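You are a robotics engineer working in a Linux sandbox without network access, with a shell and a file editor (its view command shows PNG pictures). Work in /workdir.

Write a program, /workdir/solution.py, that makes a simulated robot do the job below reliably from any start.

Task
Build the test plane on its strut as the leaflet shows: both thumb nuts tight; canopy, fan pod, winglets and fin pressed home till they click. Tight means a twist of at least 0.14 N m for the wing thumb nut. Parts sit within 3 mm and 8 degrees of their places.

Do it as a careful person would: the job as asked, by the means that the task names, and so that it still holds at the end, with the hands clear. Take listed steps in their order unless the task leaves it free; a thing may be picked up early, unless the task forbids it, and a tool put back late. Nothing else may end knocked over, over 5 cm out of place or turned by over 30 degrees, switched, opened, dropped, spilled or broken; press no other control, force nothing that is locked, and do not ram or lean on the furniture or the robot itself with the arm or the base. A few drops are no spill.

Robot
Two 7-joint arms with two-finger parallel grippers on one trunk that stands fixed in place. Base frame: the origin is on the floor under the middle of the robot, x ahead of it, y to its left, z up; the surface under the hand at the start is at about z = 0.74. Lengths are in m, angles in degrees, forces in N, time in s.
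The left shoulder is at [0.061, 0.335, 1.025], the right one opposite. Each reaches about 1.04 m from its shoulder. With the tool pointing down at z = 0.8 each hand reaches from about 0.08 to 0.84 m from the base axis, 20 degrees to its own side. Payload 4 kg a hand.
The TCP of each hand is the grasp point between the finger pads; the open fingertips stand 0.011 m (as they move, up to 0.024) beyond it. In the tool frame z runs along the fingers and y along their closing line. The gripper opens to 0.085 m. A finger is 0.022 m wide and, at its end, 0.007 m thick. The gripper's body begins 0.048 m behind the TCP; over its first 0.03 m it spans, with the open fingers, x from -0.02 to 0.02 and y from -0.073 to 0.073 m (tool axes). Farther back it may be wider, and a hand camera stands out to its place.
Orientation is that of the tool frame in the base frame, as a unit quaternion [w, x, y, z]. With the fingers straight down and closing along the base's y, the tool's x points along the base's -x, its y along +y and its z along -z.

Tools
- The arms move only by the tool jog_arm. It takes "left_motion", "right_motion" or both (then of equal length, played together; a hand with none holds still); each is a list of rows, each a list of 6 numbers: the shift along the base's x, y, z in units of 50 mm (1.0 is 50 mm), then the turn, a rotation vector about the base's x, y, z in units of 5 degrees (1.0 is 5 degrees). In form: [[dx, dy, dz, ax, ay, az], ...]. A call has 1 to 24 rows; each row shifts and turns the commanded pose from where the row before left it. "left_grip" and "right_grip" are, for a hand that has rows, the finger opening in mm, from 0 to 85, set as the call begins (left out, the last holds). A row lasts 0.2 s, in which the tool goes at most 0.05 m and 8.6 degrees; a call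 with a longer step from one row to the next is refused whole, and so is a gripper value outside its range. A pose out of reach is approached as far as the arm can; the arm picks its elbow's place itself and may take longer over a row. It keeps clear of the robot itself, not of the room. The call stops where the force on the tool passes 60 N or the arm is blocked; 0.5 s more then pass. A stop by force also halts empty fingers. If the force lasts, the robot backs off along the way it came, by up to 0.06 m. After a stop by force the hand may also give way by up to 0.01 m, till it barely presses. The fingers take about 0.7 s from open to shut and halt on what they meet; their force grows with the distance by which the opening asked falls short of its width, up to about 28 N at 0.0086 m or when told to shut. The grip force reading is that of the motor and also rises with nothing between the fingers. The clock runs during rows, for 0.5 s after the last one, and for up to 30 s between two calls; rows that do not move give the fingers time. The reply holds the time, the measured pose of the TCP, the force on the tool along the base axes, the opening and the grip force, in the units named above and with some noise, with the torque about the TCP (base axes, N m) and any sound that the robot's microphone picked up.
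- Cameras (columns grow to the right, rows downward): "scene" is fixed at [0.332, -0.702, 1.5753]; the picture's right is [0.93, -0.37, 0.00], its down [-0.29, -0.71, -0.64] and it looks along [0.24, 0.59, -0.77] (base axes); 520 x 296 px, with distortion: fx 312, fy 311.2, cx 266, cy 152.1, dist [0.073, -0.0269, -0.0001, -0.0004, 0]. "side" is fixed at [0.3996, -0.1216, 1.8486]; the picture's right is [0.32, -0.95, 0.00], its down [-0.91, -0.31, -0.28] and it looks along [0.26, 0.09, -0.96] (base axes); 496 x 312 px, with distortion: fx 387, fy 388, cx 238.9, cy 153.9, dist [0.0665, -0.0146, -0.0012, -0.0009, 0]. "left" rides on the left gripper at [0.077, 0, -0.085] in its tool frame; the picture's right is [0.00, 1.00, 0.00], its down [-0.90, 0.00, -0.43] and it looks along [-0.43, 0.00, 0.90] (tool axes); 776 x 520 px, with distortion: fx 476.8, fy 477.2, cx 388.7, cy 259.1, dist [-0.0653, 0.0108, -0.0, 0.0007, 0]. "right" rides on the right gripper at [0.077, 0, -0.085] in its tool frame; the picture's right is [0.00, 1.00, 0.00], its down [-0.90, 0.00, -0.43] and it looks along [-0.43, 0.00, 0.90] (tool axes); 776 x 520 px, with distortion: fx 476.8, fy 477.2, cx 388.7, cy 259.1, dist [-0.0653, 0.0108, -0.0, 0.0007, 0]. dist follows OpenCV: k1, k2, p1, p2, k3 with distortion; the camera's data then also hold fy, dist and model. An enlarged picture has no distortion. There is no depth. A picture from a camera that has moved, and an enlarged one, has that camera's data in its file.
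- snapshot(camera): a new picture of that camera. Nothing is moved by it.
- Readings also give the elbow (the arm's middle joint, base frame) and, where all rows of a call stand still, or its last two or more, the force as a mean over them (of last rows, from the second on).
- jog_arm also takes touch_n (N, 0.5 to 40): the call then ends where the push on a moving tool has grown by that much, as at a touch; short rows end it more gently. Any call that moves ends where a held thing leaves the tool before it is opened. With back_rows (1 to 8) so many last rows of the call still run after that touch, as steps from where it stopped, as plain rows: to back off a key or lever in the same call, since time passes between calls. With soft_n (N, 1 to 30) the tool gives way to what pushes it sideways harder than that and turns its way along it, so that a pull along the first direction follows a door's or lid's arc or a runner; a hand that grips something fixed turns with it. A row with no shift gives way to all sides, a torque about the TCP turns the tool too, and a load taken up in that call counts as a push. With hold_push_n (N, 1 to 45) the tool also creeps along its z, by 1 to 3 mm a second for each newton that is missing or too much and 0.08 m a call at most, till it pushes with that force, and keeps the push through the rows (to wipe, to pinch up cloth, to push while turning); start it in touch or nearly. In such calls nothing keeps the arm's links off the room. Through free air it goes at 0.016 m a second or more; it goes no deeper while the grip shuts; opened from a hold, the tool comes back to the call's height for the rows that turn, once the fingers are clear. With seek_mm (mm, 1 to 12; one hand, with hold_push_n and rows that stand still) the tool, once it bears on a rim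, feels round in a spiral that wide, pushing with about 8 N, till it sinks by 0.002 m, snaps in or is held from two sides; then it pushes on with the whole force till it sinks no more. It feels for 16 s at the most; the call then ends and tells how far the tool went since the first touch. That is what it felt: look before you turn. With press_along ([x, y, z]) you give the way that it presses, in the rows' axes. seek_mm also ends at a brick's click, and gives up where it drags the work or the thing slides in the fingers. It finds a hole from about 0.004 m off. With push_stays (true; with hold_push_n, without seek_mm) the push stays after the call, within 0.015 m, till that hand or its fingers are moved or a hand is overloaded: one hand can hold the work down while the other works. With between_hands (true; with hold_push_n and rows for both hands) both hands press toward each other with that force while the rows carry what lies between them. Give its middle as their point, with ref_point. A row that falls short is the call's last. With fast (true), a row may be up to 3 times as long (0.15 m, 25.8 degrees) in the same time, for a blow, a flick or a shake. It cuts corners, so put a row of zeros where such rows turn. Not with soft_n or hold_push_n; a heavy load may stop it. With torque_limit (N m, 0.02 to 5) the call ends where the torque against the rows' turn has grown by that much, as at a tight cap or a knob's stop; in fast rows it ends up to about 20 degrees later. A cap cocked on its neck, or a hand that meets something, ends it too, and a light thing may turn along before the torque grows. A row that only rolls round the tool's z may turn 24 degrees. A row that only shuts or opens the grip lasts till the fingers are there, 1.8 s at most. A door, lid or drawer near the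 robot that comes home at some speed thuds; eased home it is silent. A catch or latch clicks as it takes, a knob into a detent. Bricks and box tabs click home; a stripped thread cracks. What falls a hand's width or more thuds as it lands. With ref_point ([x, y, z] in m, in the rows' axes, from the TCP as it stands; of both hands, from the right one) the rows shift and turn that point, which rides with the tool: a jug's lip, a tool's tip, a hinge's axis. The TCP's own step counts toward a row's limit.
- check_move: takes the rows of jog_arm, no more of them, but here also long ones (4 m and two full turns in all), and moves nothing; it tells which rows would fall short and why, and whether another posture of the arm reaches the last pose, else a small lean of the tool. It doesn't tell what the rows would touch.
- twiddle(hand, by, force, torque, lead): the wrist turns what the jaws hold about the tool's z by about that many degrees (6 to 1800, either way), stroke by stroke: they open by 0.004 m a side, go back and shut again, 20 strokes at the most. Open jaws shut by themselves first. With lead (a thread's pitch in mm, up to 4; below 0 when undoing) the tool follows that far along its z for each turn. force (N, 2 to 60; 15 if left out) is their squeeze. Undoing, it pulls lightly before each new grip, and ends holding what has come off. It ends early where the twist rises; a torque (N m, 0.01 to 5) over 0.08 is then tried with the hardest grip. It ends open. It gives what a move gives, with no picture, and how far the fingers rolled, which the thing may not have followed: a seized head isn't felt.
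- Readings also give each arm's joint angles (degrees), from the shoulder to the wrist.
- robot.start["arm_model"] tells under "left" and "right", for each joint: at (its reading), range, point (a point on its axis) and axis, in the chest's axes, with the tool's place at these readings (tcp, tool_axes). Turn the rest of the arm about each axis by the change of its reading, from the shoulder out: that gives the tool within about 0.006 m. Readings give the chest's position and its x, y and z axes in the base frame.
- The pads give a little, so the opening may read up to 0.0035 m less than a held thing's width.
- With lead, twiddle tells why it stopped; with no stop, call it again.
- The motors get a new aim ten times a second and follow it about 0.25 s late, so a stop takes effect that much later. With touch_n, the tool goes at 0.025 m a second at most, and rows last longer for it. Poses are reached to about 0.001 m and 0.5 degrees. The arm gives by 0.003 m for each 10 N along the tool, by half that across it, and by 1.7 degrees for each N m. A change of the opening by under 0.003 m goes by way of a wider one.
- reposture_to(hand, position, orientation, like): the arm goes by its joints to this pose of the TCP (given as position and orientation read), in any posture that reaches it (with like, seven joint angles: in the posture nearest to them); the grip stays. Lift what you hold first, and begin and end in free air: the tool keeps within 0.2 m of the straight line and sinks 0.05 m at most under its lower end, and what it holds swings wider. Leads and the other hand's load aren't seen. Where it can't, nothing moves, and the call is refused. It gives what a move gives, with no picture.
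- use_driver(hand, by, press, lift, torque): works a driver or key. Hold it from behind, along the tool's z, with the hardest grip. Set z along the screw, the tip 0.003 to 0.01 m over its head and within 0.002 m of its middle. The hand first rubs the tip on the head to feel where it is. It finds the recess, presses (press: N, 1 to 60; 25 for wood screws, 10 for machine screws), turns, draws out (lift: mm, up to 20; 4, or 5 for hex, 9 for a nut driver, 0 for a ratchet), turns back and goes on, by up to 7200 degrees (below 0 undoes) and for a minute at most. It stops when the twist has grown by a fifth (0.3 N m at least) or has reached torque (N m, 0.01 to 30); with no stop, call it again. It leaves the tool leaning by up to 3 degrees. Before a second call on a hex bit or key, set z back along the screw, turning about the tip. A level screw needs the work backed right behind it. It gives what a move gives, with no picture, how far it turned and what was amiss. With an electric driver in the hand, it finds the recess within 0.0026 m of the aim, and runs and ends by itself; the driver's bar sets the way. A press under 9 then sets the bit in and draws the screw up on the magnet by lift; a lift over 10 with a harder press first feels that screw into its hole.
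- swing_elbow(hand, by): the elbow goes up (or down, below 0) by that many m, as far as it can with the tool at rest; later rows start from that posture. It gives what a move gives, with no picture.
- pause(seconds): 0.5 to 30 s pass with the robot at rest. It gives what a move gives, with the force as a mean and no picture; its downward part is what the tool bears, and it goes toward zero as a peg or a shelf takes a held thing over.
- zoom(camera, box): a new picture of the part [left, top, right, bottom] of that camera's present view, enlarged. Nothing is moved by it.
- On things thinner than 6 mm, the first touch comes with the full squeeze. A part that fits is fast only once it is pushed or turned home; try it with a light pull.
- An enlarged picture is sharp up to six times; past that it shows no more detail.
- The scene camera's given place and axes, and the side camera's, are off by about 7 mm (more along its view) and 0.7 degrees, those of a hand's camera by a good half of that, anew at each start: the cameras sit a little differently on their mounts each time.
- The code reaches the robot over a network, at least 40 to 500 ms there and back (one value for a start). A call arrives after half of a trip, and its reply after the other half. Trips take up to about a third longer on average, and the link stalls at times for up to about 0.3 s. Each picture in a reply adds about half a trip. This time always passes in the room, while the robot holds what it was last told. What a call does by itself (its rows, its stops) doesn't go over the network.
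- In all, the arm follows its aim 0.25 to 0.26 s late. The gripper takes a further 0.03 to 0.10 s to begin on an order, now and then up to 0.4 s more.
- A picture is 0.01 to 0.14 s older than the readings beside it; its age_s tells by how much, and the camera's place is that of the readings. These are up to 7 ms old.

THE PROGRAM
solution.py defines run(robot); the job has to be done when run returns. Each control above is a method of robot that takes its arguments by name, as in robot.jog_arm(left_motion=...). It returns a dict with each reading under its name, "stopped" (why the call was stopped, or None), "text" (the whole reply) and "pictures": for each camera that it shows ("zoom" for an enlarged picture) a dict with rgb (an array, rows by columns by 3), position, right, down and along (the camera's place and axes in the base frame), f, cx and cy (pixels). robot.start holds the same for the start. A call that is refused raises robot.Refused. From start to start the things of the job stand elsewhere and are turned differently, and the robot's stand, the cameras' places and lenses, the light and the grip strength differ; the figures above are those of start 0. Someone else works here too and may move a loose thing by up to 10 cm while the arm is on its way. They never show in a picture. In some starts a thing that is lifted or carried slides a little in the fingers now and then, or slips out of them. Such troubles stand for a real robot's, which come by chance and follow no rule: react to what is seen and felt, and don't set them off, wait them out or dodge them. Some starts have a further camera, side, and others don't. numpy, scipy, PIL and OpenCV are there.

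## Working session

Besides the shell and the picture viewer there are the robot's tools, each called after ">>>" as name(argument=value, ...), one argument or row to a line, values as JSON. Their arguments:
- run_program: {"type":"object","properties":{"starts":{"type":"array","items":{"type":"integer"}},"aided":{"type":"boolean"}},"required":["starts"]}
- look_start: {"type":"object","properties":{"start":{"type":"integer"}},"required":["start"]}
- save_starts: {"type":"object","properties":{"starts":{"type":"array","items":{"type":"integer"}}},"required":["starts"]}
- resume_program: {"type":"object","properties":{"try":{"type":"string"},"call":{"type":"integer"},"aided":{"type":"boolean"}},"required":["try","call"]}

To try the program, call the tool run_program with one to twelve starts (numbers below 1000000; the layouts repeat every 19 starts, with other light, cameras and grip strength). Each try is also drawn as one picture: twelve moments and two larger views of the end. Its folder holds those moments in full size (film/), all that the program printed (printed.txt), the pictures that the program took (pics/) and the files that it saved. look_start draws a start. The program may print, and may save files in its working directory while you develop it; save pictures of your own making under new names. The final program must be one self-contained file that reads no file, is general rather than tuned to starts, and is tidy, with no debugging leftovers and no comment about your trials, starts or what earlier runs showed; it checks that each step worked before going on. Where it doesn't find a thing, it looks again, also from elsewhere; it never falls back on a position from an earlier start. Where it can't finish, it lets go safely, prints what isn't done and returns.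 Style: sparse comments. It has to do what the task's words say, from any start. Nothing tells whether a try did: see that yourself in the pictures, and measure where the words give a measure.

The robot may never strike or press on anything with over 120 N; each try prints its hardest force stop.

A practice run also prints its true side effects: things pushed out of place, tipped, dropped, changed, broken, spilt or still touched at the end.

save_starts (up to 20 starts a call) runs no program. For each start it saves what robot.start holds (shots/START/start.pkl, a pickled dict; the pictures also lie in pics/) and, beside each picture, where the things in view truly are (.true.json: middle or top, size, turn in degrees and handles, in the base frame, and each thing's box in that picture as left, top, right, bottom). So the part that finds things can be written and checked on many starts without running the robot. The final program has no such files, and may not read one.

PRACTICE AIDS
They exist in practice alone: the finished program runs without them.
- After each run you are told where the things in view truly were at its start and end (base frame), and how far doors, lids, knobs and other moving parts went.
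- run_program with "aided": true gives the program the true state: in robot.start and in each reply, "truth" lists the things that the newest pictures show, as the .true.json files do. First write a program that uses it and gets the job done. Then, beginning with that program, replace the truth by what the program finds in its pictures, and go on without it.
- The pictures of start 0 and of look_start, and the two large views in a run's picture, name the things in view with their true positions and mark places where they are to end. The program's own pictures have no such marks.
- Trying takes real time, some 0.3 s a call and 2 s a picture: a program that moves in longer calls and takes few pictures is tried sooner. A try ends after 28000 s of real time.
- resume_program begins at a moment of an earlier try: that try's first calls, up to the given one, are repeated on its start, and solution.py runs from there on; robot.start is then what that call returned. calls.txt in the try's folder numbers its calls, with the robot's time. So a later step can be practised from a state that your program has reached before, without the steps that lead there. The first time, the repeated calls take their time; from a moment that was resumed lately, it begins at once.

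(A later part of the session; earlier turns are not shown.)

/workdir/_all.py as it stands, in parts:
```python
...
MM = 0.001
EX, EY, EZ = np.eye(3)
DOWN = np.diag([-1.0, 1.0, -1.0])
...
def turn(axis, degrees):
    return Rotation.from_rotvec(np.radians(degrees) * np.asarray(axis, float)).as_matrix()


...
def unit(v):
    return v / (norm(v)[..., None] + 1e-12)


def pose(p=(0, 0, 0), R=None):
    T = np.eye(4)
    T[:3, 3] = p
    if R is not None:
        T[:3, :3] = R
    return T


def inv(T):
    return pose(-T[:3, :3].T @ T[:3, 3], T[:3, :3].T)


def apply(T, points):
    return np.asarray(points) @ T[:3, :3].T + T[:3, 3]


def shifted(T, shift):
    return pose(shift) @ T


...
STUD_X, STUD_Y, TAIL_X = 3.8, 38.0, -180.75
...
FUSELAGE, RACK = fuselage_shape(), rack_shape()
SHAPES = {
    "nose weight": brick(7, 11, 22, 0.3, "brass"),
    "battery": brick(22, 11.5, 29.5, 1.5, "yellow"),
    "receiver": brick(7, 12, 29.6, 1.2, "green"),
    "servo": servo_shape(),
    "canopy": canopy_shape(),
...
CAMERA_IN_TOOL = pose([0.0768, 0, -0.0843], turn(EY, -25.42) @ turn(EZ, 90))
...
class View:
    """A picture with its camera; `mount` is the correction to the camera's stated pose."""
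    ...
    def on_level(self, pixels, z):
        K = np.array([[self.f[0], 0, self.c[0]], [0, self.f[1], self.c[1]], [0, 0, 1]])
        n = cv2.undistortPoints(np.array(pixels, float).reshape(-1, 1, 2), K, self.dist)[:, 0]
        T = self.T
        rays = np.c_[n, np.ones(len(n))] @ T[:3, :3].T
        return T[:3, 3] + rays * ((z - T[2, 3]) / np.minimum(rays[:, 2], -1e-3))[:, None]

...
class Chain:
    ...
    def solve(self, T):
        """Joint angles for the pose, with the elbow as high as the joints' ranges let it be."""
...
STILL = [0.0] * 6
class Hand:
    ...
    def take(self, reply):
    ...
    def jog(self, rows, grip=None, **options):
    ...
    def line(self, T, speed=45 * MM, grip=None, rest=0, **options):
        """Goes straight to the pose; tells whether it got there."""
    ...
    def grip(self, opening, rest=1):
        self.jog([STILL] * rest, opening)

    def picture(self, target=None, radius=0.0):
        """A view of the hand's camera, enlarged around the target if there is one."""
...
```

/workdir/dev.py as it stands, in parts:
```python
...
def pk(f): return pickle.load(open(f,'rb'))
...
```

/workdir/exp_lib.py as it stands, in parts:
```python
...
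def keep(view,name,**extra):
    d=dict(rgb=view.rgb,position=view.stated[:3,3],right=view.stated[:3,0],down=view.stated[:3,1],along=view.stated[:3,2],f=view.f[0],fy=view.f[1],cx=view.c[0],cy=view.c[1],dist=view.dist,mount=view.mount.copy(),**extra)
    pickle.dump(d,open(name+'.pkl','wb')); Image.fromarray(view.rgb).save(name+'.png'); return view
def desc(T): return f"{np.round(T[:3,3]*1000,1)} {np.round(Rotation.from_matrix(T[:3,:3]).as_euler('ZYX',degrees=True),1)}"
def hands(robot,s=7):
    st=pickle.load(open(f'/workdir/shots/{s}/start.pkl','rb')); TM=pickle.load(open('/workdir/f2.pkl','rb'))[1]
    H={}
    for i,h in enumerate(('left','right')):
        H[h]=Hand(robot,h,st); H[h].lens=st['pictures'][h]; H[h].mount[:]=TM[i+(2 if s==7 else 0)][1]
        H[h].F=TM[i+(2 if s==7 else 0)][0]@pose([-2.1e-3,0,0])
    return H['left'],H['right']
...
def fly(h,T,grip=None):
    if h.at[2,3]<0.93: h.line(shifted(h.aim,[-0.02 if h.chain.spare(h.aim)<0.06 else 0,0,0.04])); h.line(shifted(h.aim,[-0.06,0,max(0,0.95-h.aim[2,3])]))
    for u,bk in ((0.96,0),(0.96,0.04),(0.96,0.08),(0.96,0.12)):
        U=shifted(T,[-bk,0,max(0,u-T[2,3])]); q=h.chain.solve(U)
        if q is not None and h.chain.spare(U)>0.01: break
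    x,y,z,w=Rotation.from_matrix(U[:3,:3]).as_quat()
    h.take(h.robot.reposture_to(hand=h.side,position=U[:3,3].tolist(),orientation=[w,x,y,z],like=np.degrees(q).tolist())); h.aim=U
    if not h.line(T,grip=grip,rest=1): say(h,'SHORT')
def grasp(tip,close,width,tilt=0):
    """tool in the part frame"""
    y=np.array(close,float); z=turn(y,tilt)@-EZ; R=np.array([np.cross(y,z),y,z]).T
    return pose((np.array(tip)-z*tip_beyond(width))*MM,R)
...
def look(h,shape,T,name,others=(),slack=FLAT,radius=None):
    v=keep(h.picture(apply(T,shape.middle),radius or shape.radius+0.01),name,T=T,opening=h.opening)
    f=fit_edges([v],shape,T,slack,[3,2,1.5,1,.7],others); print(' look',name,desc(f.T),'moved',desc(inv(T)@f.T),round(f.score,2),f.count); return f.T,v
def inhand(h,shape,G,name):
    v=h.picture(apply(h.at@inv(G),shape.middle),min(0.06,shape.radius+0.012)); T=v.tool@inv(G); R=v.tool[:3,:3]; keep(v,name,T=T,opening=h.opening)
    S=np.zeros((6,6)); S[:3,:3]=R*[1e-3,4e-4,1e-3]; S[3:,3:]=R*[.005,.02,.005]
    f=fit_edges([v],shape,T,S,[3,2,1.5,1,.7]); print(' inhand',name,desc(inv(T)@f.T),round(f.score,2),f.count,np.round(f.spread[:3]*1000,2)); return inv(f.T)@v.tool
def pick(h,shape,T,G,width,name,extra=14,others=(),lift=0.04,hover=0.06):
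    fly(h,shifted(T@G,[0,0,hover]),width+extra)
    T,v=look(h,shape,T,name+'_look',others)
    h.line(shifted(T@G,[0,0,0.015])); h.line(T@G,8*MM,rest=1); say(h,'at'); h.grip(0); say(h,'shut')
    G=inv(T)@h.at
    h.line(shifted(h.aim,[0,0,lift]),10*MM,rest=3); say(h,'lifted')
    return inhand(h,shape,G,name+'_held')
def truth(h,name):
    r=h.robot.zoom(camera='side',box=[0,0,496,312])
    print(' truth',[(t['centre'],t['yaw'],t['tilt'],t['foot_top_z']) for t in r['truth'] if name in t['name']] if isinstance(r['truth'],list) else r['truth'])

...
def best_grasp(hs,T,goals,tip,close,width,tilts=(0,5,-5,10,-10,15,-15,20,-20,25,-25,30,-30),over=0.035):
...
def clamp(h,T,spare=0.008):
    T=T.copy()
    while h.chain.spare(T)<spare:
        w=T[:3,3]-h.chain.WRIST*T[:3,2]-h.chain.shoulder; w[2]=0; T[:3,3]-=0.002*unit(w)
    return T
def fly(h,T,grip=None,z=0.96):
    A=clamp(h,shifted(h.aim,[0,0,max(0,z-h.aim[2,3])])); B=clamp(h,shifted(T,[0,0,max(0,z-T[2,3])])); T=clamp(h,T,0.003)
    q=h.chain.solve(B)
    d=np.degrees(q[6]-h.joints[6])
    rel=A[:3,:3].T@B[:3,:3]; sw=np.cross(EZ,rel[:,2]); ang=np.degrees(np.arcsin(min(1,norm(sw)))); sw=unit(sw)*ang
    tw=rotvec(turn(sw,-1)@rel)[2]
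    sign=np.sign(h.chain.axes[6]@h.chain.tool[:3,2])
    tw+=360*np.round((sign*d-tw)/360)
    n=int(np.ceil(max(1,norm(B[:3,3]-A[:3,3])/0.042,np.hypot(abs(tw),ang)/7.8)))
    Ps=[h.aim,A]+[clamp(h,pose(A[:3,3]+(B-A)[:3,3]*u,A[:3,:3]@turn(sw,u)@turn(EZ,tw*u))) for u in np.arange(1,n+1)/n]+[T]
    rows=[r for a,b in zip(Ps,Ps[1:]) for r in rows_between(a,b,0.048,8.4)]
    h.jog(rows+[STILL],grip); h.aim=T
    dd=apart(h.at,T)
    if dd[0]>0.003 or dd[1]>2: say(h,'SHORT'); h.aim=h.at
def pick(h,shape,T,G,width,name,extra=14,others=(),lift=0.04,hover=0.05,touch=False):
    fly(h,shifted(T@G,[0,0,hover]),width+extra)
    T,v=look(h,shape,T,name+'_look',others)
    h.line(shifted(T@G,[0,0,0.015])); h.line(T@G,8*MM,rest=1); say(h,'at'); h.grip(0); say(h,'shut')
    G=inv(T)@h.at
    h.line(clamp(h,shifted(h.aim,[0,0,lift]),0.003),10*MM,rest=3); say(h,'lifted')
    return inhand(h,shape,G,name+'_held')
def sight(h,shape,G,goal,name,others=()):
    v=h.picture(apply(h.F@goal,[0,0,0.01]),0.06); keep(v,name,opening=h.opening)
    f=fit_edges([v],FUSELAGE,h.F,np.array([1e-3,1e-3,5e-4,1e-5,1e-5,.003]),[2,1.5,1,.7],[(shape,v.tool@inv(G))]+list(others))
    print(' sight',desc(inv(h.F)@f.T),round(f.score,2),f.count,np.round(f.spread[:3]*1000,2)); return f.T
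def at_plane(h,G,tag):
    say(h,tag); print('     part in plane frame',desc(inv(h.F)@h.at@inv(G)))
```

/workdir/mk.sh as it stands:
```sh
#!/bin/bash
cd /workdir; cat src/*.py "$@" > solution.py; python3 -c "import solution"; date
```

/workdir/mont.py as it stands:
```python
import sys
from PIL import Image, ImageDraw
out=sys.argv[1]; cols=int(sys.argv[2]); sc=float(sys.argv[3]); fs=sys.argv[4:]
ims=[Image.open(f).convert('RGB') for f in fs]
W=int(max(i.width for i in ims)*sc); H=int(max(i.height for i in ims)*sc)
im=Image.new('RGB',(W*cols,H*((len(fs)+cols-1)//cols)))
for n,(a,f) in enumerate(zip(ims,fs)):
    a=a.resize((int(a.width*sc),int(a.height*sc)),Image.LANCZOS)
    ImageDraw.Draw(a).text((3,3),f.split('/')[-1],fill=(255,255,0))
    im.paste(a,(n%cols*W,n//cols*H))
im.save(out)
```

>>> resume_program(
  try="011_start7",
  call=1,
)

```text
start 7: the program ran to its end; ended at 5 s after 6 calls; force stops 0; side effects: none; picture: runs/013_start7/film.png
truly, at the start (base frame, m): nose weight middle [0.724, -0.563, 0.751], turned 15.0 degrees; flight battery middle [0.599, -0.507, 0.755], turned 41.0 degrees; receiver middle [0.527, -0.279, 0.755], turned 83.0 degrees; tail servo middle [0.713, -0.211, 0.755], turned -1.0 degrees; tail servo middle [0.706, -0.303, 0.755], turned 84.0 degrees; main wing middle [0.675, 0.155, 0.766], turned -90.0 degrees; tailplane middle [0.649, 0.258, 0.756], turned -93.0 degrees; aerial middle [0.765, -0.385, 0.776], turned -90.0 degrees; canopy middle [0.415, -0.043, 0.752], turned 137.0 degrees; fan pod middle [0.513, -0.529, 0.763], turned -102.0 degrees; tail fin middle [0.635, -0.387, 0.779], turned -90.0 degrees; wing thumb nut middle [0.561, -0.091, 0.746], turned -27.0 degrees; wing thumb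 nut middle [0.77, -0.17, 0.746], turned 55.0 degrees; winglet middle [0.68, -0.388, 0.77], turned -90.0 degrees; winglet middle [0.723, -0.388, 0.77], turned -90.0 degrees
truly, at the end (base frame, m): nose weight middle [0.724, -0.563, 0.751], turned 15.0 degrees; flight battery middle [0.599, -0.507, 0.755], turned 41.0 degrees; receiver middle [0.527, -0.279, 0.755], turned 83.0 degrees; tail servo middle [0.713, -0.211, 0.755], turned -1.0 degrees; tail servo middle [0.706, -0.303, 0.755], turned 84.0 degrees; main wing middle [0.675, 0.155, 0.766], turned -90.0 degrees; tailplane middle [0.649, 0.258, 0.756], turned -93.0 degrees; aerial middle [0.765, -0.385, 0.776], turned -90.0 degrees; canopy middle [0.415, -0.043, 0.752], turned 137.0 degrees; fan pod middle [0.513, -0.529, 0.763], turned -102.0 degrees; tail fin middle [0.635, -0.387, 0.779], turned -90.0 degrees; wing thumb nut middle [0.561, -0.091, 0.746], turned -27.0 degrees; wing thumb nut middle [0.77, -0.17, 0.746], turned 55.0 degrees; winglet middle [0.68, -0.388, 0.77], turned -90.0 degrees; winglet middle [0.723, -0.388, 0.77], turned -90.0 degrees
0 it found no way there; nothing moved
0 it found no way there; nothing moved
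1 it found no way there; nothing moved
1 it found no way there; nothing moved
2 it found no way there; nothing moved
2 it found no way there; nothing moved
```

```bash
cd /workdir && cat > e3.py <<'EOF'
def aim_cam(h,eye,target,up=EZ):
    z=unit(np.array(target,float)-eye); x=unit(np.cross(z,up)); y=np.cross(z,x)
    return pose(eye,np.array([x,y,z]).T)@inv(CAMERA_IN_TOOL)
def go(h,eyes,tg,name):
    for eye in eyes:
        for up in (EZ,-EZ):
            T=aim_cam(h,np.array(eye),tg,up)
            x,y,z,w=Rotation.from_matrix(T[:3,:3]).as_quat()
            try:
                h.take(h.robot.reposture_to(hand=h.side,position=T[:3,3].tolist(),orientation=[w,x,y,z])); h.aim=h.at
            except h.robot.Refused as e:
                print(name,eye,e); continue
            print(h.reply['text'])
            keep(h.picture(),name); return
def run(robot):
    L,R=hands(robot)
    go(R,[(0.3,-0.15,1.3),(0.25,-0.15,1.3),(0.2,-0.1,1.35)],(0.1,0.6,1.35),'v0')
    go(R,[(0.45,-0.2,1.2),(0.4,-0.2,1.2)],(0.15,0.3,1.55),'v1')
    R.take(robot.reposture_to(hand='right',position=[0.55,-0.4,1.0],orientation=[0,0.707,0.707,0]))
    go(L,[(0.3,0.15,1.3),(0.25,0.15,1.3)],(0.1,-0.6,1.45),'v2')
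EOF
./mk.sh exp_lib.py e3.py
```

```text
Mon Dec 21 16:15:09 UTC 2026
```

>>> resume_program(
  try="011_start7",
  call=1,
)

```text
start 7: the program ran to its end; ended at 53 s after 10 calls; force stops 0; side effects: none; picture: runs/014_start7/film.png
truly, at the start (base frame, m): nose weight middle [0.724, -0.563, 0.751], turned 15.0 degrees; flight battery middle [0.599, -0.507, 0.755], turned 41.0 degrees; receiver middle [0.527, -0.279, 0.755], turned 83.0 degrees; tail servo middle [0.713, -0.211, 0.755], turned -1.0 degrees; tail servo middle [0.706, -0.303, 0.755], turned 84.0 degrees; main wing middle [0.675, 0.155, 0.766], turned -90.0 degrees; tailplane middle [0.649, 0.258, 0.756], turned -93.0 degrees; aerial middle [0.765, -0.385, 0.776], turned -90.0 degrees; canopy middle [0.415, -0.043, 0.752], turned 137.0 degrees; fan pod middle [0.513, -0.529, 0.763], turned -102.0 degrees; tail fin middle [0.635, -0.387, 0.779], turned -90.0 degrees; wing thumb nut middle [0.561, -0.091, 0.746], turned -27.0 degrees; wing thumb nut middle [0.77, -0.17, 0.746], turned 55.0 degrees; winglet middle [0.68, -0.388, 0.77], turned -90.0 degrees; winglet middle [0.723, -0.388, 0.77], turned -90.0 degrees
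truly, at the end (base frame, m): nose weight middle [0.724, -0.563, 0.751], turned 15.0 degrees; flight battery middle [0.599, -0.507, 0.755], turned 41.0 degrees; receiver middle [0.527, -0.279, 0.755], turned 83.0 degrees; tail servo middle [0.713, -0.211, 0.755], turned -1.0 degrees; tail servo middle [0.706, -0.303, 0.755], turned 84.0 degrees; main wing middle [0.675, 0.155, 0.766], turned -90.0 degrees; tailplane middle [0.649, 0.258, 0.756], turned -93.0 degrees; aerial middle [0.765, -0.385, 0.776], turned -90.0 degrees; canopy middle [0.415, -0.043, 0.752], turned 137.0 degrees; fan pod middle [0.513, -0.529, 0.763], turned -102.0 degrees; tail fin middle [0.635, -0.387, 0.779], turned -90.0 degrees; wing thumb nut middle [0.561, -0.091, 0.746], turned -27.0 degrees; wing thumb nut middle [0.77, -0.17, 0.746], turned 55.0 degrees; winglet middle [0.68, -0.388, 0.77], turned -90.0 degrees; winglet middle [0.723, -0.388, 0.77], turned -90.0 degrees
hing moved
t: 17.8
left_position: [0.356, 0.4074, 1.0482]
left_orientation: [0.002, -0.002, 1.0, 0.003]
left_ft_force: [0.1, 0.2, 0.0]
left_moment: [0.0, 0.0, -0.02]
left_grip_width: 0.0851
left_grasp_force: 0.0
left_joint angles: [-88.7, 15.2, -89.0, 104.3, 16.1, 75.7, 175.5]
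left_elbow: [0.0527, 0.4354, 1.4318]
right_position: [0.2726, -0.047, 1.3395]
right_orientation: [-0.342, 0.658, -0.503, -0.445]
right_ft_force: [-0.1, -0.4, 0.0]
right_moment: [0.01, -0.01, 0.0]
right_grip_width: 0.0853
right_grasp_force: 0.1
right_joint angles: [43.3, -6.0, 37.6, 93.0, -64.6, 99.3, -88.1]
right_elbow: [0.0352, -0.3618, 1.4424]
the left upper arm leant on something, up to 8 N
chest position: [-0.0, -0.0002, 1.0249]
chest axes: [[1.0, 0.0, 0.0], [0.0, 1.0, 0.0003], [0.0, -0.0003, 1.0]]
stops so far: 1
v1 (0.45, -0.2, 1.2) it found no way there; nothing moved
t: 30.3
left_position: [0.356, 0.4073, 1.0482]
left_orientation: [0.002, -0.002, 1.0, 0.003]
left_ft_force: [0.7, 0.5, 0.3]
left_moment: [-0.01, -0.03, 0.0]
left_grip_width: 0.0851
left_grasp_force: 0.0
left_joint angles: [-88.7, 15.2, -89.0, 104.3, 16.1, 75.7, 175.5]
left_elbow: [0.0527, 0.4354, 1.4318]
right_position: [0.4105, -0.1349, 1.2848]
right_orientation: [0.366, -0.584, 0.33, 0.645]
right_ft_force: [0.0, 0.4, 0.7]
right_moment: [0.01, 0.01, 0.02]
right_grip_width: 0.0853
right_grasp_force: 0.1
right_joint angles: [-39.5, 47.2, -63.3, 79.8, 127.8, -97.5, 101.3]
right_elbow: [0.2885, -0.529, 1.3137]
the left upper arm leant on something, up to 11 N
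chest position: [-0.0, -0.0002, 1.0249]
chest axes: [[1.0, 0.0, 0.0], [0.0, 1.0, 0.0003], [0.0, -0.0003, 1.0]]
stops so far: 1
v2 (0.3, 0.15, 1.3) it found no way there; nothing moved
t: 52.6
left_position: [0.2741, 0.0526, 1.3536]
left_orientation: [0.374, 0.628, 0.481, -0.484]
left_ft_force: [-0.2, 0.5, 0.1]
left_moment: [0.01, -0.01, -0.01]
left_grip_width: 0.0851
left_grasp_force: 0.0
left_joint angles: [72.5, -11.9, 62.0, 97.2, -64.9, 93.0, -87.4]
left_elbow: [0.042, 0.4096, 1.4376]
right_position: [0.5506, -0.3998, 1.0003]
right_orientation: [0.001, 0.708, 0.706, 0.001]
right_ft_force: [-0.2, 0.1, 0.2]
right_moment: [-0.02, 0.02, 0.01]
right_grip_width: 0.0853
right_grasp_force: 0.0
right_joint angles: [-151.7, -50.2, -94.5, 77.5, 129.7, -94.5, -40.9]
right_elbow: [0.3402, -0.1653, 1.2887]
the left upper arm leant on something, up to 8 N
chest position: [-0.0, 0.0001, 1.0249]
chest axes: [[1.0, 0.0, 0.0], [0.0, 1.0, 0.0], [0.0, 0.0, 1.0]]
stops so far: 1
```

```bash
cd /workdir && python3 mont.py pics/m.png 2 1 runs/014_start7/v?.png shots/7/pics/000_side.png
```

```text
(no output)
```

View /workdir/pics/m.png

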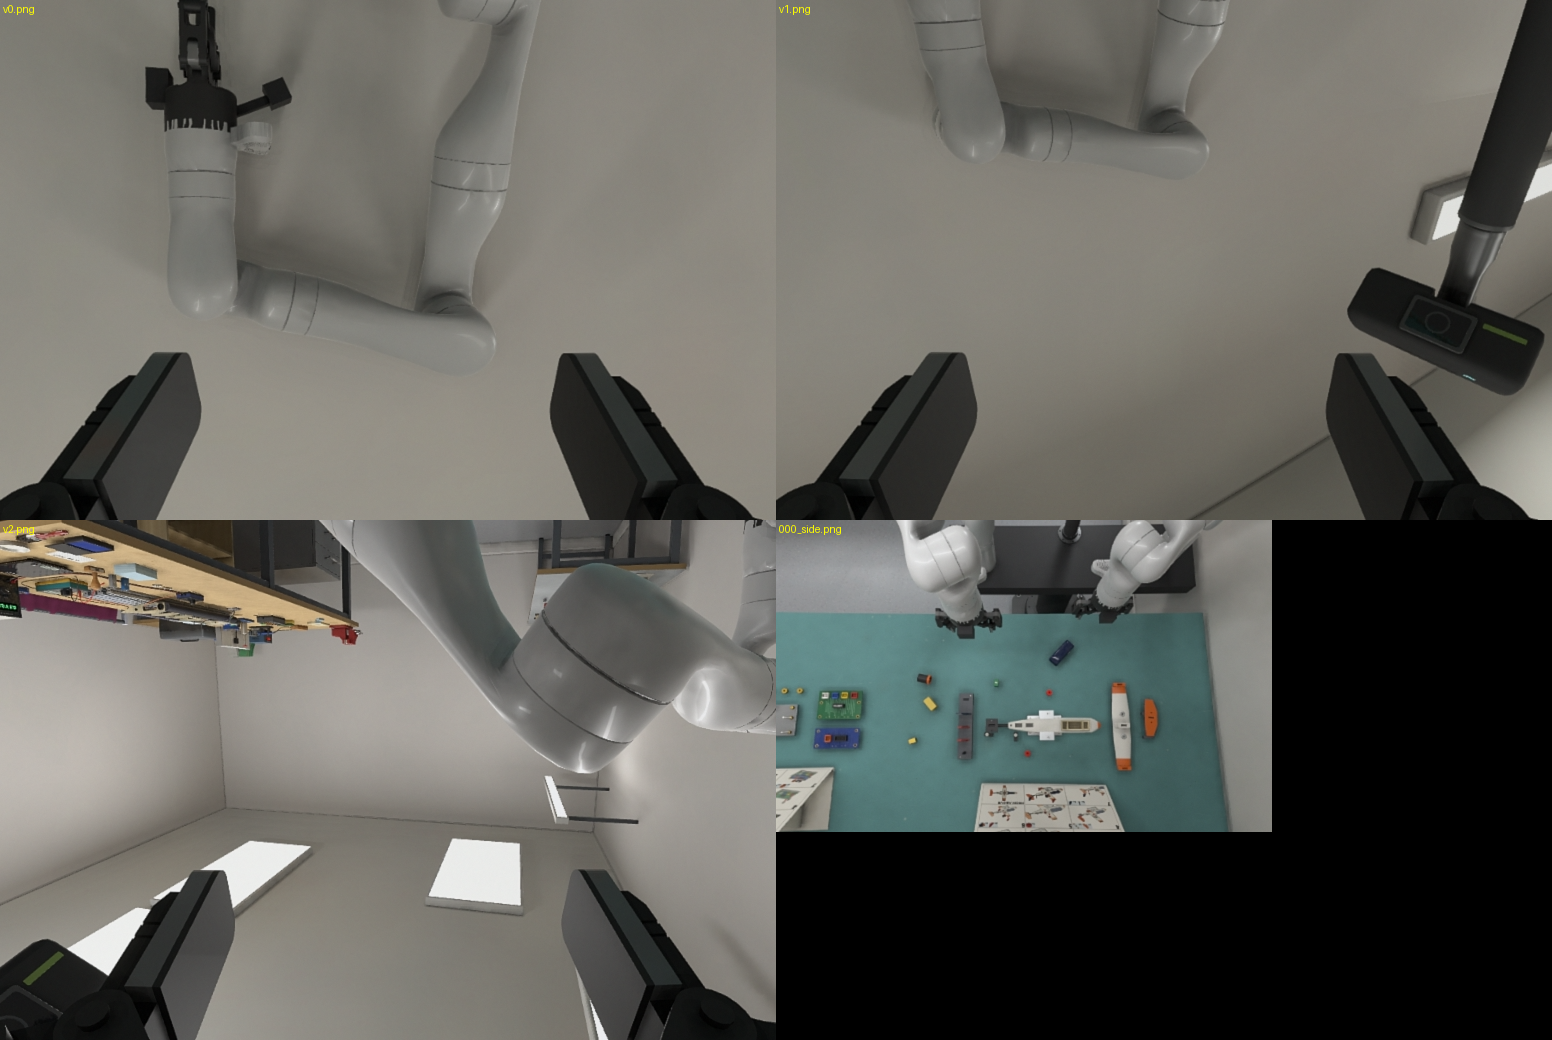

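```bash
cd /workdir && cat > t4.py <<'EOF'
from dev import *
for s in (0,2,4,7,9,12):
    d=pk(f'shots/{s}/start.pkl')
    for cam in ('side','scene'):
        v=View(d['pictures'][cam],np.eye(4)); r=v.rgb.astype(float)+10
        m=(r[...,1]/r[...,0]>1.25)&(r[...,2]/r[...,0]>1.2)&(r[...,1]>60)
        m=cv2.morphologyEx(m.astype(np.uint8),cv2.MORPH_OPEN,np.ones((3,3)))
        yy,xx=np.nonzero(m); P=v.on_level(np.c_[xx,yy],0.74)
        print(s,cam,np.percentile(P[:,0],[0.1,99.9]).round(3),np.percentile(P[:,1],[0.1,99.95]).round(3))
EOF
python3 t4.py
cat >> exp_lib.py <<'EOF'
def P(x,y,z,yaw=0): return pose(np.array([x,y,z])*MM,turn(EZ,yaw))
def repost(h,T):
    q=h.chain.solve(T); x,y,z,w=Rotation.from_matrix(T[:3,:3]).as_quat()
    h.take(h.robot.reposture_to(hand=h.side,position=T[:3,3].tolist(),orientation=[w,x,y,z],like=np.degrees(q).tolist())); h.aim=T
def home(h): return pose(np.r_[h.chain.shoulder[:2]+[0.27,0],1.05],turn(EZ,180)@DOWN)
def say(h,tag):
    r=h.reply; ex=[l for l in r['text'].split('\n') if not l.startswith(('left_','right_','chest','t:','left j','right j'))]
    ex=[l.replace("the commanded pose now lies on the row's line, as far along as the tool got",'').replace('the force on the tool changed by as much as was asked','TOUCH') for l in ex]
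    print(tag,r['t'],desc(h.at),'d',np.round((h.at-h.aim)[:3,3]*1000,1),'F',h.force,'w',round(h.opening,1),'J3,7',np.degrees(h.joints[[2,6]]).round(),ex)
def put(h,S,G,goal,name,over=0.012,others=(),depth=0.004,touch=6):
    fly(h,shifted(h.F@goal@G,[0,0,over]))
    G=inhand(h,S,G,name+'_held2')
    F=sight(h,S,G,goal,name+'_sight',others)
    h.line(shifted(F@goal@G,[0,0,-depth]),4*MM,touch_n=touch); at_plane(h,G,'down')
    return G,F
def push(h,G,forces,rows=5):
    for f in forces:
        h.jog([STILL]*rows,hold_push_n=f,press_along=[0,0,-1]); h.aim=h.at; at_plane(h,G,f'push {f}')
        if 'click' in h.reply['text']: break
def leave(h,w,up=0.04):
    h.grip(w+8); h.line(clamp(h,shifted(h.aim,[0,0,up]),0.003),10*MM,rest=1)
EOF
cat > e4.py <<'EOF'
def run(robot):
    L,R=hands(robot)
    repost(L,home(L)); say(L,'home'); repost(R,home(R)); say(R,'home')
    S=SHAPES['canopy']; T=P(415,-43,740,317)
    h,goal,G=best_grasp([R],T,[P(93.05,0,0)],[0,0,4],EY,38.4)
    G=pick(h,S,T,G,38.4,'c')
    if h.opening<30:
        truth(h,'canopy'); return
    G,F=put(h,S,G,goal,'c',over=0.02)
    push(h,G,[5,10,15,20,30])
    leave(h,38.4)
    look(h,S,F@goal,'c_in',[(FUSELAGE,F)],np.array([1e-3,1e-3,2e-3,1e-2,1e-2,.02]))
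    fly(R,home(R))
    S=SHAPES['tailplane']; T=P(649,258,754,87)
    G=grasp([0,0,0.5],-EX,40.4)
    G=pick(L,S,T,G,40.4,'t')
    T=P(480,80,740,90)
    fly(L,shifted(T@G,[0,0,0.015])); L.line(shifted(T@G,[0,0,-0.003]),4*MM,touch_n=4); say(L,'set'); leave(L,40.4); fly(L,home(L))
    h,goal,G=best_grasp([R],T,[P(TAIL_X,0,0)],[0,0,0.8],EX,40.4)
    G=pick(h,S,T,G,40.4,'t2')
    G,F=put(h,S,G,goal,'t2',over=0.015)
    leave(h,40.4)
    look(h,S,F@goal,'t_in',[],np.array([1e-3,1e-3,2e-3,1e-2,1e-2,.02]))
    S=SHAPES['wing']; T=P(674.5,158.2,754,90)
    h,goal,G=best_grasp([R],T,[P(STUD_X,0,0)],[-2,0,14],EY,18)
    G=pick(h,S,T,G,18,'w')
    G,F=put(h,S,G,goal,'w',over=0.028)
    leave(h,18)
    look(h,S,F@goal,'w_in',[],np.array([1e-3,1e-3,2e-3,1e-2,1e-2,.02]))
    keep(h.picture(apply(F@goal,[0,0,0.01]),0.035),'studs')
EOF
./mk.sh exp_lib.py e4.py
```

```text
0 side [0.269 1.089] [-0.746  0.582]
0 scene [0.271 1.099] [-0.702  0.585]
2 side [0.226 1.038] [-0.634  1.015]
2 scene [0.225 1.031] [-0.247  1.027]
4 side [0.216 1.028] [-1.076  0.474]
4 scene [0.217 1.063] [-1.344  0.483]
7 side [0.261 1.018] [-1.08   0.473]
7 scene [0.277 1.092] [-0.803  0.472]
9 side [0.219 1.029] [-0.702  0.725]
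9 scene [0.218 1.026] [-0.495  0.705]
12 side [0.268 1.084] [-0.855  0.676]
12 scene [0.257 1.084] [-0.57   0.723]
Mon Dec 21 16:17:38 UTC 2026
```

>>> run_program(
  starts=[7],
  aided=true,
)

```text
start 7: the program ran to its end; ended at 119 s after 64 calls; force stops 0; side effects: none; picture: runs/015_start7/film.png
truly, at the start (base frame, m): nose weight middle [0.724, -0.563, 0.751], turned 15.0 degrees; flight battery middle [0.599, -0.507, 0.755], turned 41.0 degrees; receiver middle [0.527, -0.279, 0.755], turned 83.0 degrees; tail servo middle [0.713, -0.211, 0.755], turned -1.0 degrees; tail servo middle [0.706, -0.303, 0.755], turned 84.0 degrees; main wing middle [0.675, 0.155, 0.766], turned -90.0 degrees; tailplane middle [0.649, 0.258, 0.756], turned -93.0 degrees; aerial middle [0.765, -0.385, 0.776], turned -90.0 degrees; canopy middle [0.415, -0.043, 0.752], turned 137.0 degrees; fan pod middle [0.513, -0.529, 0.763], turned -102.0 degrees; tail fin middle [0.635, -0.387, 0.779], turned -90.0 degrees; wing thumb nut middle [0.561, -0.091, 0.746], turned -27.0 degrees; wing thumb nut middle [0.77, -0.17, 0.746], turned 55.0 degrees; winglet middle [0.68, -0.388, 0.77], turned -90.0 degrees; winglet middle [0.723, -0.388, 0.77], turned -90.0 degrees
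truly, at the end (base frame, m): nose weight middle [0.724, -0.563, 0.751], turned 15.0 degrees; flight battery middle [0.599, -0.507, 0.755], turned 41.0 degrees; receiver middle [0.527, -0.279, 0.755], turned 83.0 degrees; tail servo middle [0.713, -0.211, 0.755], turned -1.0 degrees; tail servo middle [0.706, -0.303, 0.755], turned 84.0 degrees; main wing middle [0.675, -0.109, 0.832], turned -90.0 degrees; tailplane middle [0.675, -0.29, 0.822], turned -90.0 degrees; aerial middle [0.765, -0.385, 0.776], turned -90.0 degrees; canopy middle [0.675, -0.017, 0.832], turned -90.0 degrees; fan pod middle [0.513, -0.529, 0.763], turned -102.0 degrees; tail fin middle [0.635, -0.387, 0.779], turned -90.0 degrees; wing thumb nut middle [0.561, -0.091, 0.746], turned -27.0 degrees; wing thumb nut middle [0.77, -0.17, 0.746], turned 55.0 degrees; winglet middle [0.68, -0.388, 0.77], turned -90.0 degrees; winglet middle [0.723, -0.388, 0.77], turned -90.0 degrees; leaflet middle [0.966, -0.119, 0.873], turned -91.0 degrees
eld [ 1.2 -0.5 -0.2] [ 0.2 -0.   0.2] 0.96 239 [0.1  0.06 0.22]
set 71.6 [480.5  79.4 764.6] [  -0.6   -0.5 -179.8] d [0. 0. 0.] F [0.4 0.5 0.4] w 40.1 J3,7 [  0. -30.] ['stopped in row 5 (left hand): TOUCH; ']
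grasp right 0 -1 [-44.  -3.]
SHORT 82.0 [476.9  81.2 811.7] [-1.0e-01 -1.0e-01 -1.8e+02] d [-3.1  1.2 -2.1] F [ 0.1 -0.6 -0.9] w 55.1 J3,7 [ -0. -45.] []
 look t2_look [480.1  80.2 740.3] [89.9  0.   0. ] moved [ 0.2 -0.1  0.3] [-0.1  0.   0. ] 0.97 266
at 84.5 [481.   79.1 764.5] [-1.0e-01 -1.0e-01 -1.8e+02] d [ 0.7 -0.8  0.3] F [-0.3 -0.2 -0.1] w 55.1 J3,7 [ -0. -44.] []
shut 85.7 [481.   79.2 764.7] [-1.0e-01 -1.0e-01 -1.8e+02] d [ 0.7 -0.7  0.5] F [-0.03 -0.02 -0.19] w 40.1 J3,7 [ -0. -44.] []
lifted 87.9 [481.5  78.1 804.6] [-1.0e-01 -1.0e-01 -1.8e+02] d [ 0.8 -1.2  0.3] F [ 0.19  0.2  -0.28] w 40.1 J3,7 [ -0. -44.] []
 inhand t2_held [-0.8 -0.2 -0.2] [0.1 0.  0.1] 0.97 237 [0.09 0.05 0.2 ]
 inhand t2_held2 [ 0.  -0.   0.1] [-0.  -0.  -0.2] 0.97 237 [0.1  0.05 0.2 ]
 sight [0.7 0.  0.1] [ 0.  0. -0.] 0.66 39 [0.36 0.33 0.45]
down 95.2 [ 676.2 -289.6  844.8] [ 5.0e-01 -1.0e-01  1.8e+02] d [0. 0. 0.] F [-0.2 -0.4  0.4] w 40.1 J3,7 [ 1. -3.] ['stopped in row 5 (right hand): TOUCH; ']
     part in plane frame [-180.6   -0.2    1.4] [ 0.3 -0.  -0.1]
 look t_in [ 675.  -289.1  820. ] [90.6  0.   0.1] moved [-0.3  0.3  1.1] [0.3 0.  0.1] 0.95 266
grasp right -20 1 [-118.  -92.]
 look w_look [674.9 160.3 754.4] [90.4 -0.   0. ] moved [ 2.1 -0.4  0.4] [ 0.4 -0.   0. ] 0.6 734
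at 105.2 [675.4 150.  791.7] [-89.7  20.1 180. ] d [0.3 0.1 0.1] F [ 0.5 -0.1  0. ] w 32.5 J3,7 [   9. -115.] []
shut 106.2 [675.6 149.9 792.1] [ -89.6   20.1 -179.9] d [0.5 0.  0.5] F [ 0.   -0.23 -0.06] w 18.0 J3,7 [   9. -115.] []
lifted 108.4 [673.8 150.3 831.8] [-89.7  20.1 180. ] d [-0.9  0.3  0.1] F [-0.08 -0.15  0.12] w 18.0 J3,7 [   9. -117.] []
 inhand w_held [-0.6 -0.7 -0.2] [ 0.  -2.1 -0.1] 0.8 377 [0.11 0.32 0.32]
SHORT 112.0 [ 676.2 -115.9  883.7] [-90.1  17.9 179.8] d [ 1.7 -2.6 -1.5] F [-0.4  0.3 -0.7] w 18.0 J3,7 [ 10. -90.] []
 inhand w_held2 [ 0.1 -0.2 -0.2] [ 0.  -0.6 -0. ] 0.84 381 [0.1  0.32 0.33]
 sight [-0.4 -0.3  0.1] [-0. -0.  0.] 0.4 200 [0.1  0.21 0.28]
down 115.6 [ 674.3 -112.6  859.2] [ -89.8   17.4 -180. ] d [0. 0. 0.] F [-1.4 -3.4  1.5] w 18.0 J3,7 [ 10. -89.] ['stopped in row 8 (right hand): TOUCH; ']
     part in plane frame [ 4.2 -0.   1.8] [0. 0. 0.]
 look w_in [ 674.2 -104.   820.1] [90.5 -1.5  0.4] moved [1.4 0.6 1.1] [ 0.2 -1.5  0.4] 0.72 691
```

```bash
cd /workdir; head -32 runs/015_start7/printed.txt; cd runs/015_start7; python3 ../../mont.py ../../pics/m.png 2 0.9 c_sight.png c_in.png t2_sight.png w_sight.png w_in.png studs.png
```

```text
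home 7.2 [ 330.5  330.  1050.3] [-1.000e-01 -1.000e-01  1.799e+02] d [ 0.6 -0.1  0.3] F [ 0.1 -0.3  0.6] w 85.1 J3,7 [3. 0.] []
home 15.7 [ 329.7 -329.7 1050.3] [-1.000e-01  0.000e+00 -1.799e+02] d [-0.4  0.2  0.3] F [ 0.2 -0.1 -0.1] w 85.3 J3,7 [-5.  1.] []
grasp right 0 1 [  98. -117.]
 look c_look [414.8 -41.7 739.9] [-42.7  -0.    0. ] moved [-1.   0.8 -0.1] [ 0.3 -0.   0. ] 0.89 162
at 23.7 [414.6 -43.4 767.2] [ 1.374e+02 -1.000e-01 -1.800e+02] d [-0.1 -1.2  0.1] F [ 0.5 -0.3 -0.1] w 52.3 J3,7 [-20.  78.] []
shut 25.4 [414.9 -43.5 767.2] [ 1.374e+02 -1.000e-01 -1.800e+02] d [ 0.2 -1.3  0.1] F [0.17 0.03 0.08] w 38.8 J3,7 [-20.  78.] []
lifted 27.5 [413.9 -41.8 807.2] [ 1.374e+02 -1.000e-01 -1.800e+02] d [-0.6  0.3  0. ] F [0.16 0.   0.1 ] w 38.8 J3,7 [-23.  79.] []
 inhand c_held [ 0.5 -0.3  0.6] [ 0.1  0.1 -0. ] 0.52 169 [0.13 0.2  0.53]
SHORT 36.6 [672.  -15.1 864.9] [-89.8  -0.2 180. ] d [-3.  -0.1 -0.7] F [ 0.  -0.2 -1. ] w 38.8 J3,7 [  22. -110.] []
 inhand c_held2 [ 0.3 -1.1  0.9] [ 0.3 -1.3 -0. ] 0.75 170 [0.08 0.13 0.36]
 sight [ 0.  -0.3 -0. ] [-0.  0.  0.] 0.5 34 [0.47 0.17 0.5 ]
down 39.5 [675.2 -15.7 845.5] [-89.8  -1.5 179.8] d [0. 0. 0.] F [-3.9 -2.9 -0.9] w 38.8 J3,7 [  22. -111.] ['heard: snap', 'stopped in row 7 (right hand): TOUCH; ']
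     part in plane frame [91.9 -1.2  0.8] [0.1 0.3 0.2]
push 5 41.1 [675.2 -15.7 845.5] [-89.8  -1.4 179.8] d [0. 0. 0.] F [-4.96 -2.46  4.2 ] w 38.8 J3,7 [  22. -111.] []
     part in plane frame [92.  -1.2  0.8] [0.1 0.1 0.2]
push 10 42.7 [675.2 -15.7 845.5] [-89.8  -1.3 179.8] d [0. 0. 0.] F [-6.47 -3.1   8.33] w 38.8 J3,7 [  22. -111.] []
     part in plane frame [92.  -1.2  0.8] [0.1 0.1 0.2]
push 15 44.3 [675.2 -15.8 845.4] [-89.8  -1.2 179.9] d [0. 0. 0.] F [-7.28 -3.87 13.16] w 38.8 J3,7 [  22. -111.] []
     part in plane frame [92.  -1.2  0.7] [ 0.1 -0.   0.1]
push 20 45.9 [675.2 -15.8 845.4] [-89.8  -1.1 179.9] d [0. 0. 0.] F [-8.48 -4.55 18.73] w 38.8 J3,7 [  22. -111.] []
     part in plane frame [92.1 -1.2  0.7] [ 0.1 -0.2  0.1]
push 30 47.4 [675.1 -15.9 845.2] [ -90.    -0.7 -179.9] d [0. 0. 0.] F [-13.08  -6.67  27.16] w 38.8 J3,7 [  22. -111.] []
     part in plane frame [92.1 -1.2  0.5] [-0.  -0.5 -0.1]
 look c_in [675.  -16.1 820. ] [90.3 -0.2  0. ] moved [-0.4 -0.6  1.2] [ 0.1 -0.2  0. ] 0.93 178
 look t_look [648.  257.6 754.4] [87.6 -0.   0. ] moved [-0.4  1.   0.4] [ 0.6 -0.   0. ] 0.95 269
at 62.0 [648.7 258.9 778. ] [  -2.5   -0.3 -180. ] d [0.5 0.9 0.1] F [-0.4 -0.2 -0.4] w 54.5 J3,7 [ 2. -3.] []
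shut 63.7 [648.7 258.9 778.2] [  -2.5   -0.3 -180. ] d [0.5 0.9 0.3] F [ 0.08  0.   -0.08] w 40.1 J3,7 [ 2. -3.] []
lifted 65.9 [648.5 258.4 818.6] [  -2.5   -0.3 -180. ] d [0.2 0.3 0.5] F [-0.27  0.26  0.12] w 40.1 J3,7 [ 2. -3.] []
 inhand t_held [ 1.2 -0.5 -0.2] [ 0.2 -0.   0.2] 0.96 239 [0.1  0.06 0.22]
set 71.6 [480.5  79.4 764.6] [  -0.6   -0.5 -179.8] d [0. 0. 0.] F [0.4 0.5 0.4] w 40.1 J3,7 [  0. -30.] ['stopped in row 5 (left hand): TOUCH; ']
grasp right 0 -1 [-44.  -3.]
SHORT 82.0 [476.9  81.2 811.7] [-1.0e-01 -1.0e-01 -1.8e+02] d [-3.1  1.2 -2.1] F [ 0.1 -0.6 -0.9] w 55.1 J3,7 [ -0. -45.] []
```

View /workdir/pics/m.png

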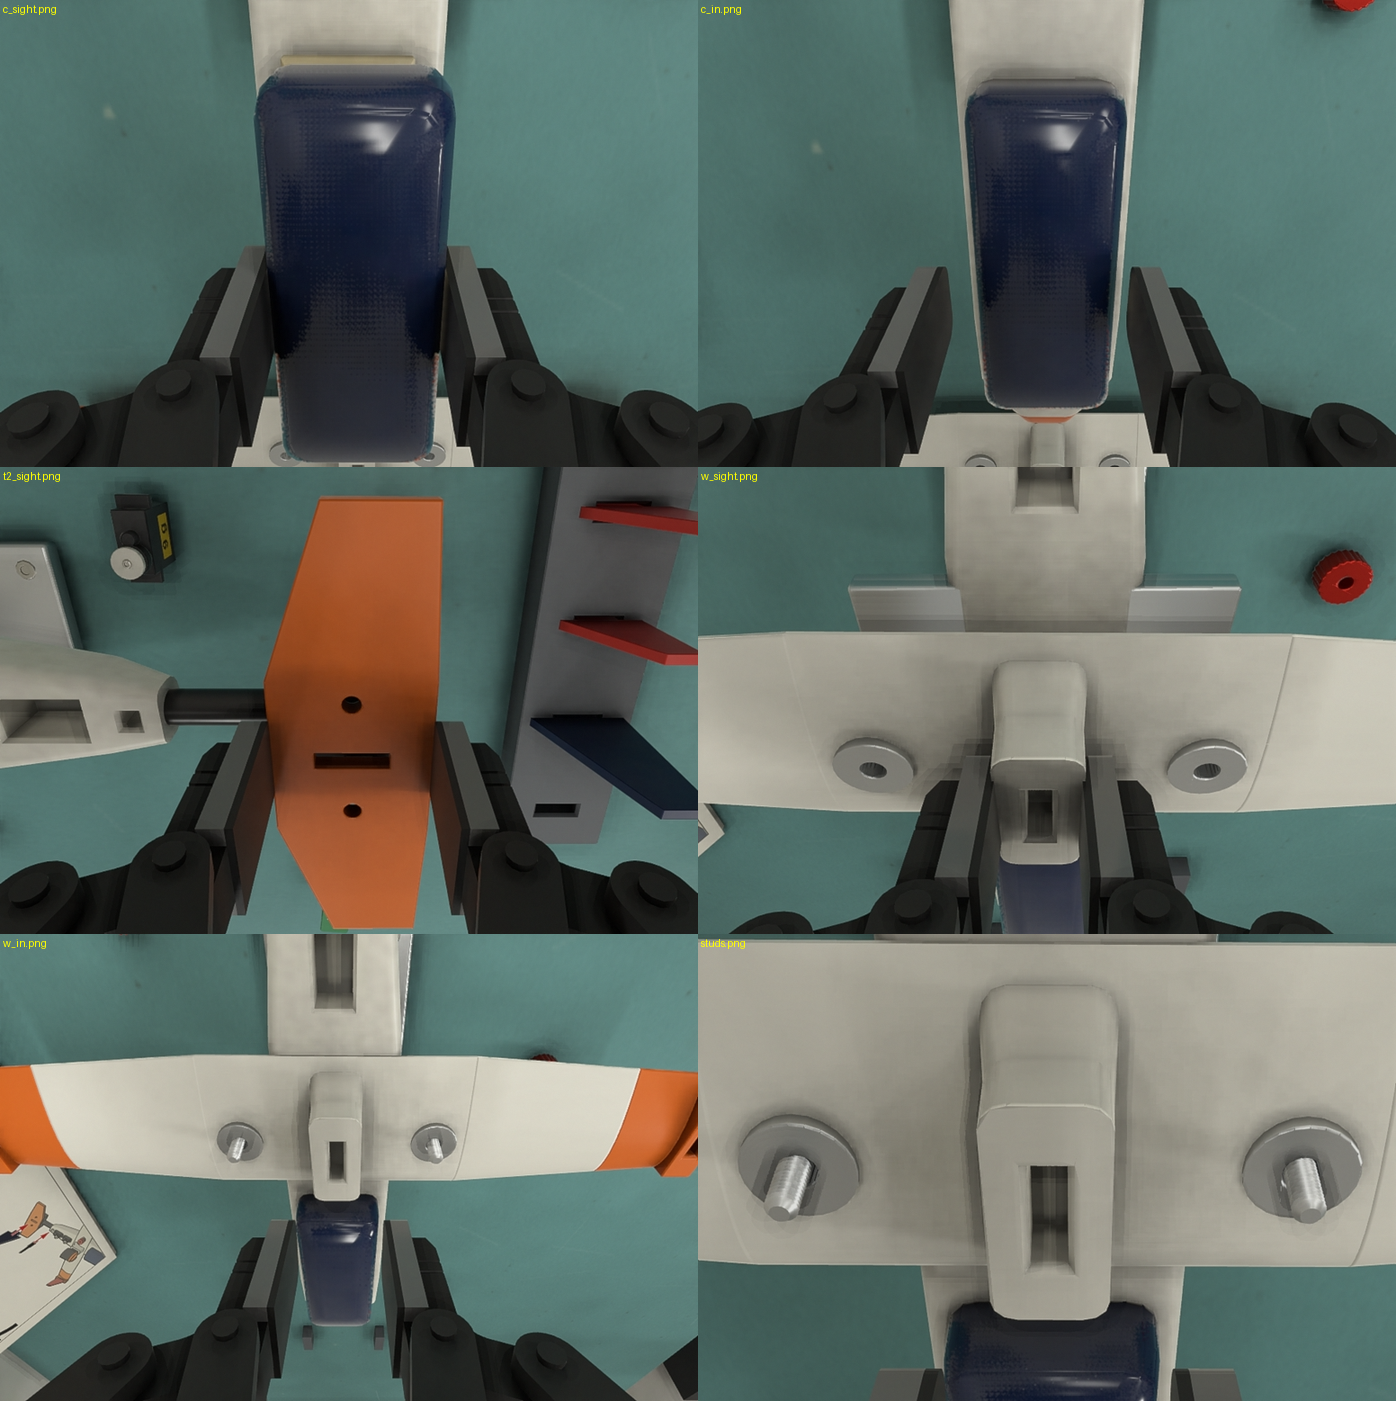

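```bash
cd /workdir && python3 - <<'EOF'
import re
s=open('exp_lib.py').read()
s=s.replace("@pose([-2.1e-3,0,0])","@pose([-2.1e-3,0,1.1e-3])").replace("h.jog(rows+[STILL],grip); h.aim=T","h.jog(rows+[STILL]*3,grip); h.aim=T")
open('exp_lib.py','w').write(s)
EOF
cat > e5.py <<'EOF'
def run(robot):
    L,R=hands(robot); h=R
    S=SHAPES['thumb nut']; T=P(770,-170,740,90)
    G=grasp([0,0,4.5],EY,19.7)
    G=pick(h,S,T,G,19.7,'n',lift=0.01,hover=0.04) if False else G
    fly(h,shifted(T@G,[-0.01,-0.01,0.04]),34)
    T,v=look(h,S,T,'n_look',slack=np.array([1e-3,1e-3,3e-4,1e-3,1e-3,1e-5]))
    h.line(shifted(T@G,[0,0,0.012])); h.line(T@G,8*MM,rest=1); say(h,'at'); h.grip(0); say(h,'shut')
    G=inv(T)@h.at
    h.line(shifted(h.aim,[-0.03,-0.03,0.03]),10*MM,rest=2)
    G=inhand(h,S,G,'n_held')
    goal=P(STUD_X,-STUD_Y,22)
    W=(SHAPES['wing'],h.F@P(STUD_X,0,0))
    fly(h,shifted(h.F@goal@G,[0,0,0.008]))
    G=inhand(h,S,G,'n_held2')
    v=keep(h.picture(apply(h.F@goal,[0,0,0]),0.04),'n_sight')
    h.line(shifted(h.F@goal@G,[0,0,-0.012]),3*MM,touch_n=3); at_plane(h,G,'down')
    keep(h.picture(apply(h.F@goal,[0,0,0]),0.03),'n_down')
    for i in range(2):
        h.take(robot.twiddle(hand='right',by=360,lead=0.8,torque=0.2)); h.aim=h.at; at_plane(h,G,'twiddle'); print(np.degrees(h.joints).round(),h.reply['right_moment'])
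        keep(h.picture(apply(h.F@goal,[0,0,0]),0.03),f'n_tw{i}')
EOF
./mk.sh exp_lib.py e5.py
```

```text
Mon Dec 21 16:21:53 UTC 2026
```

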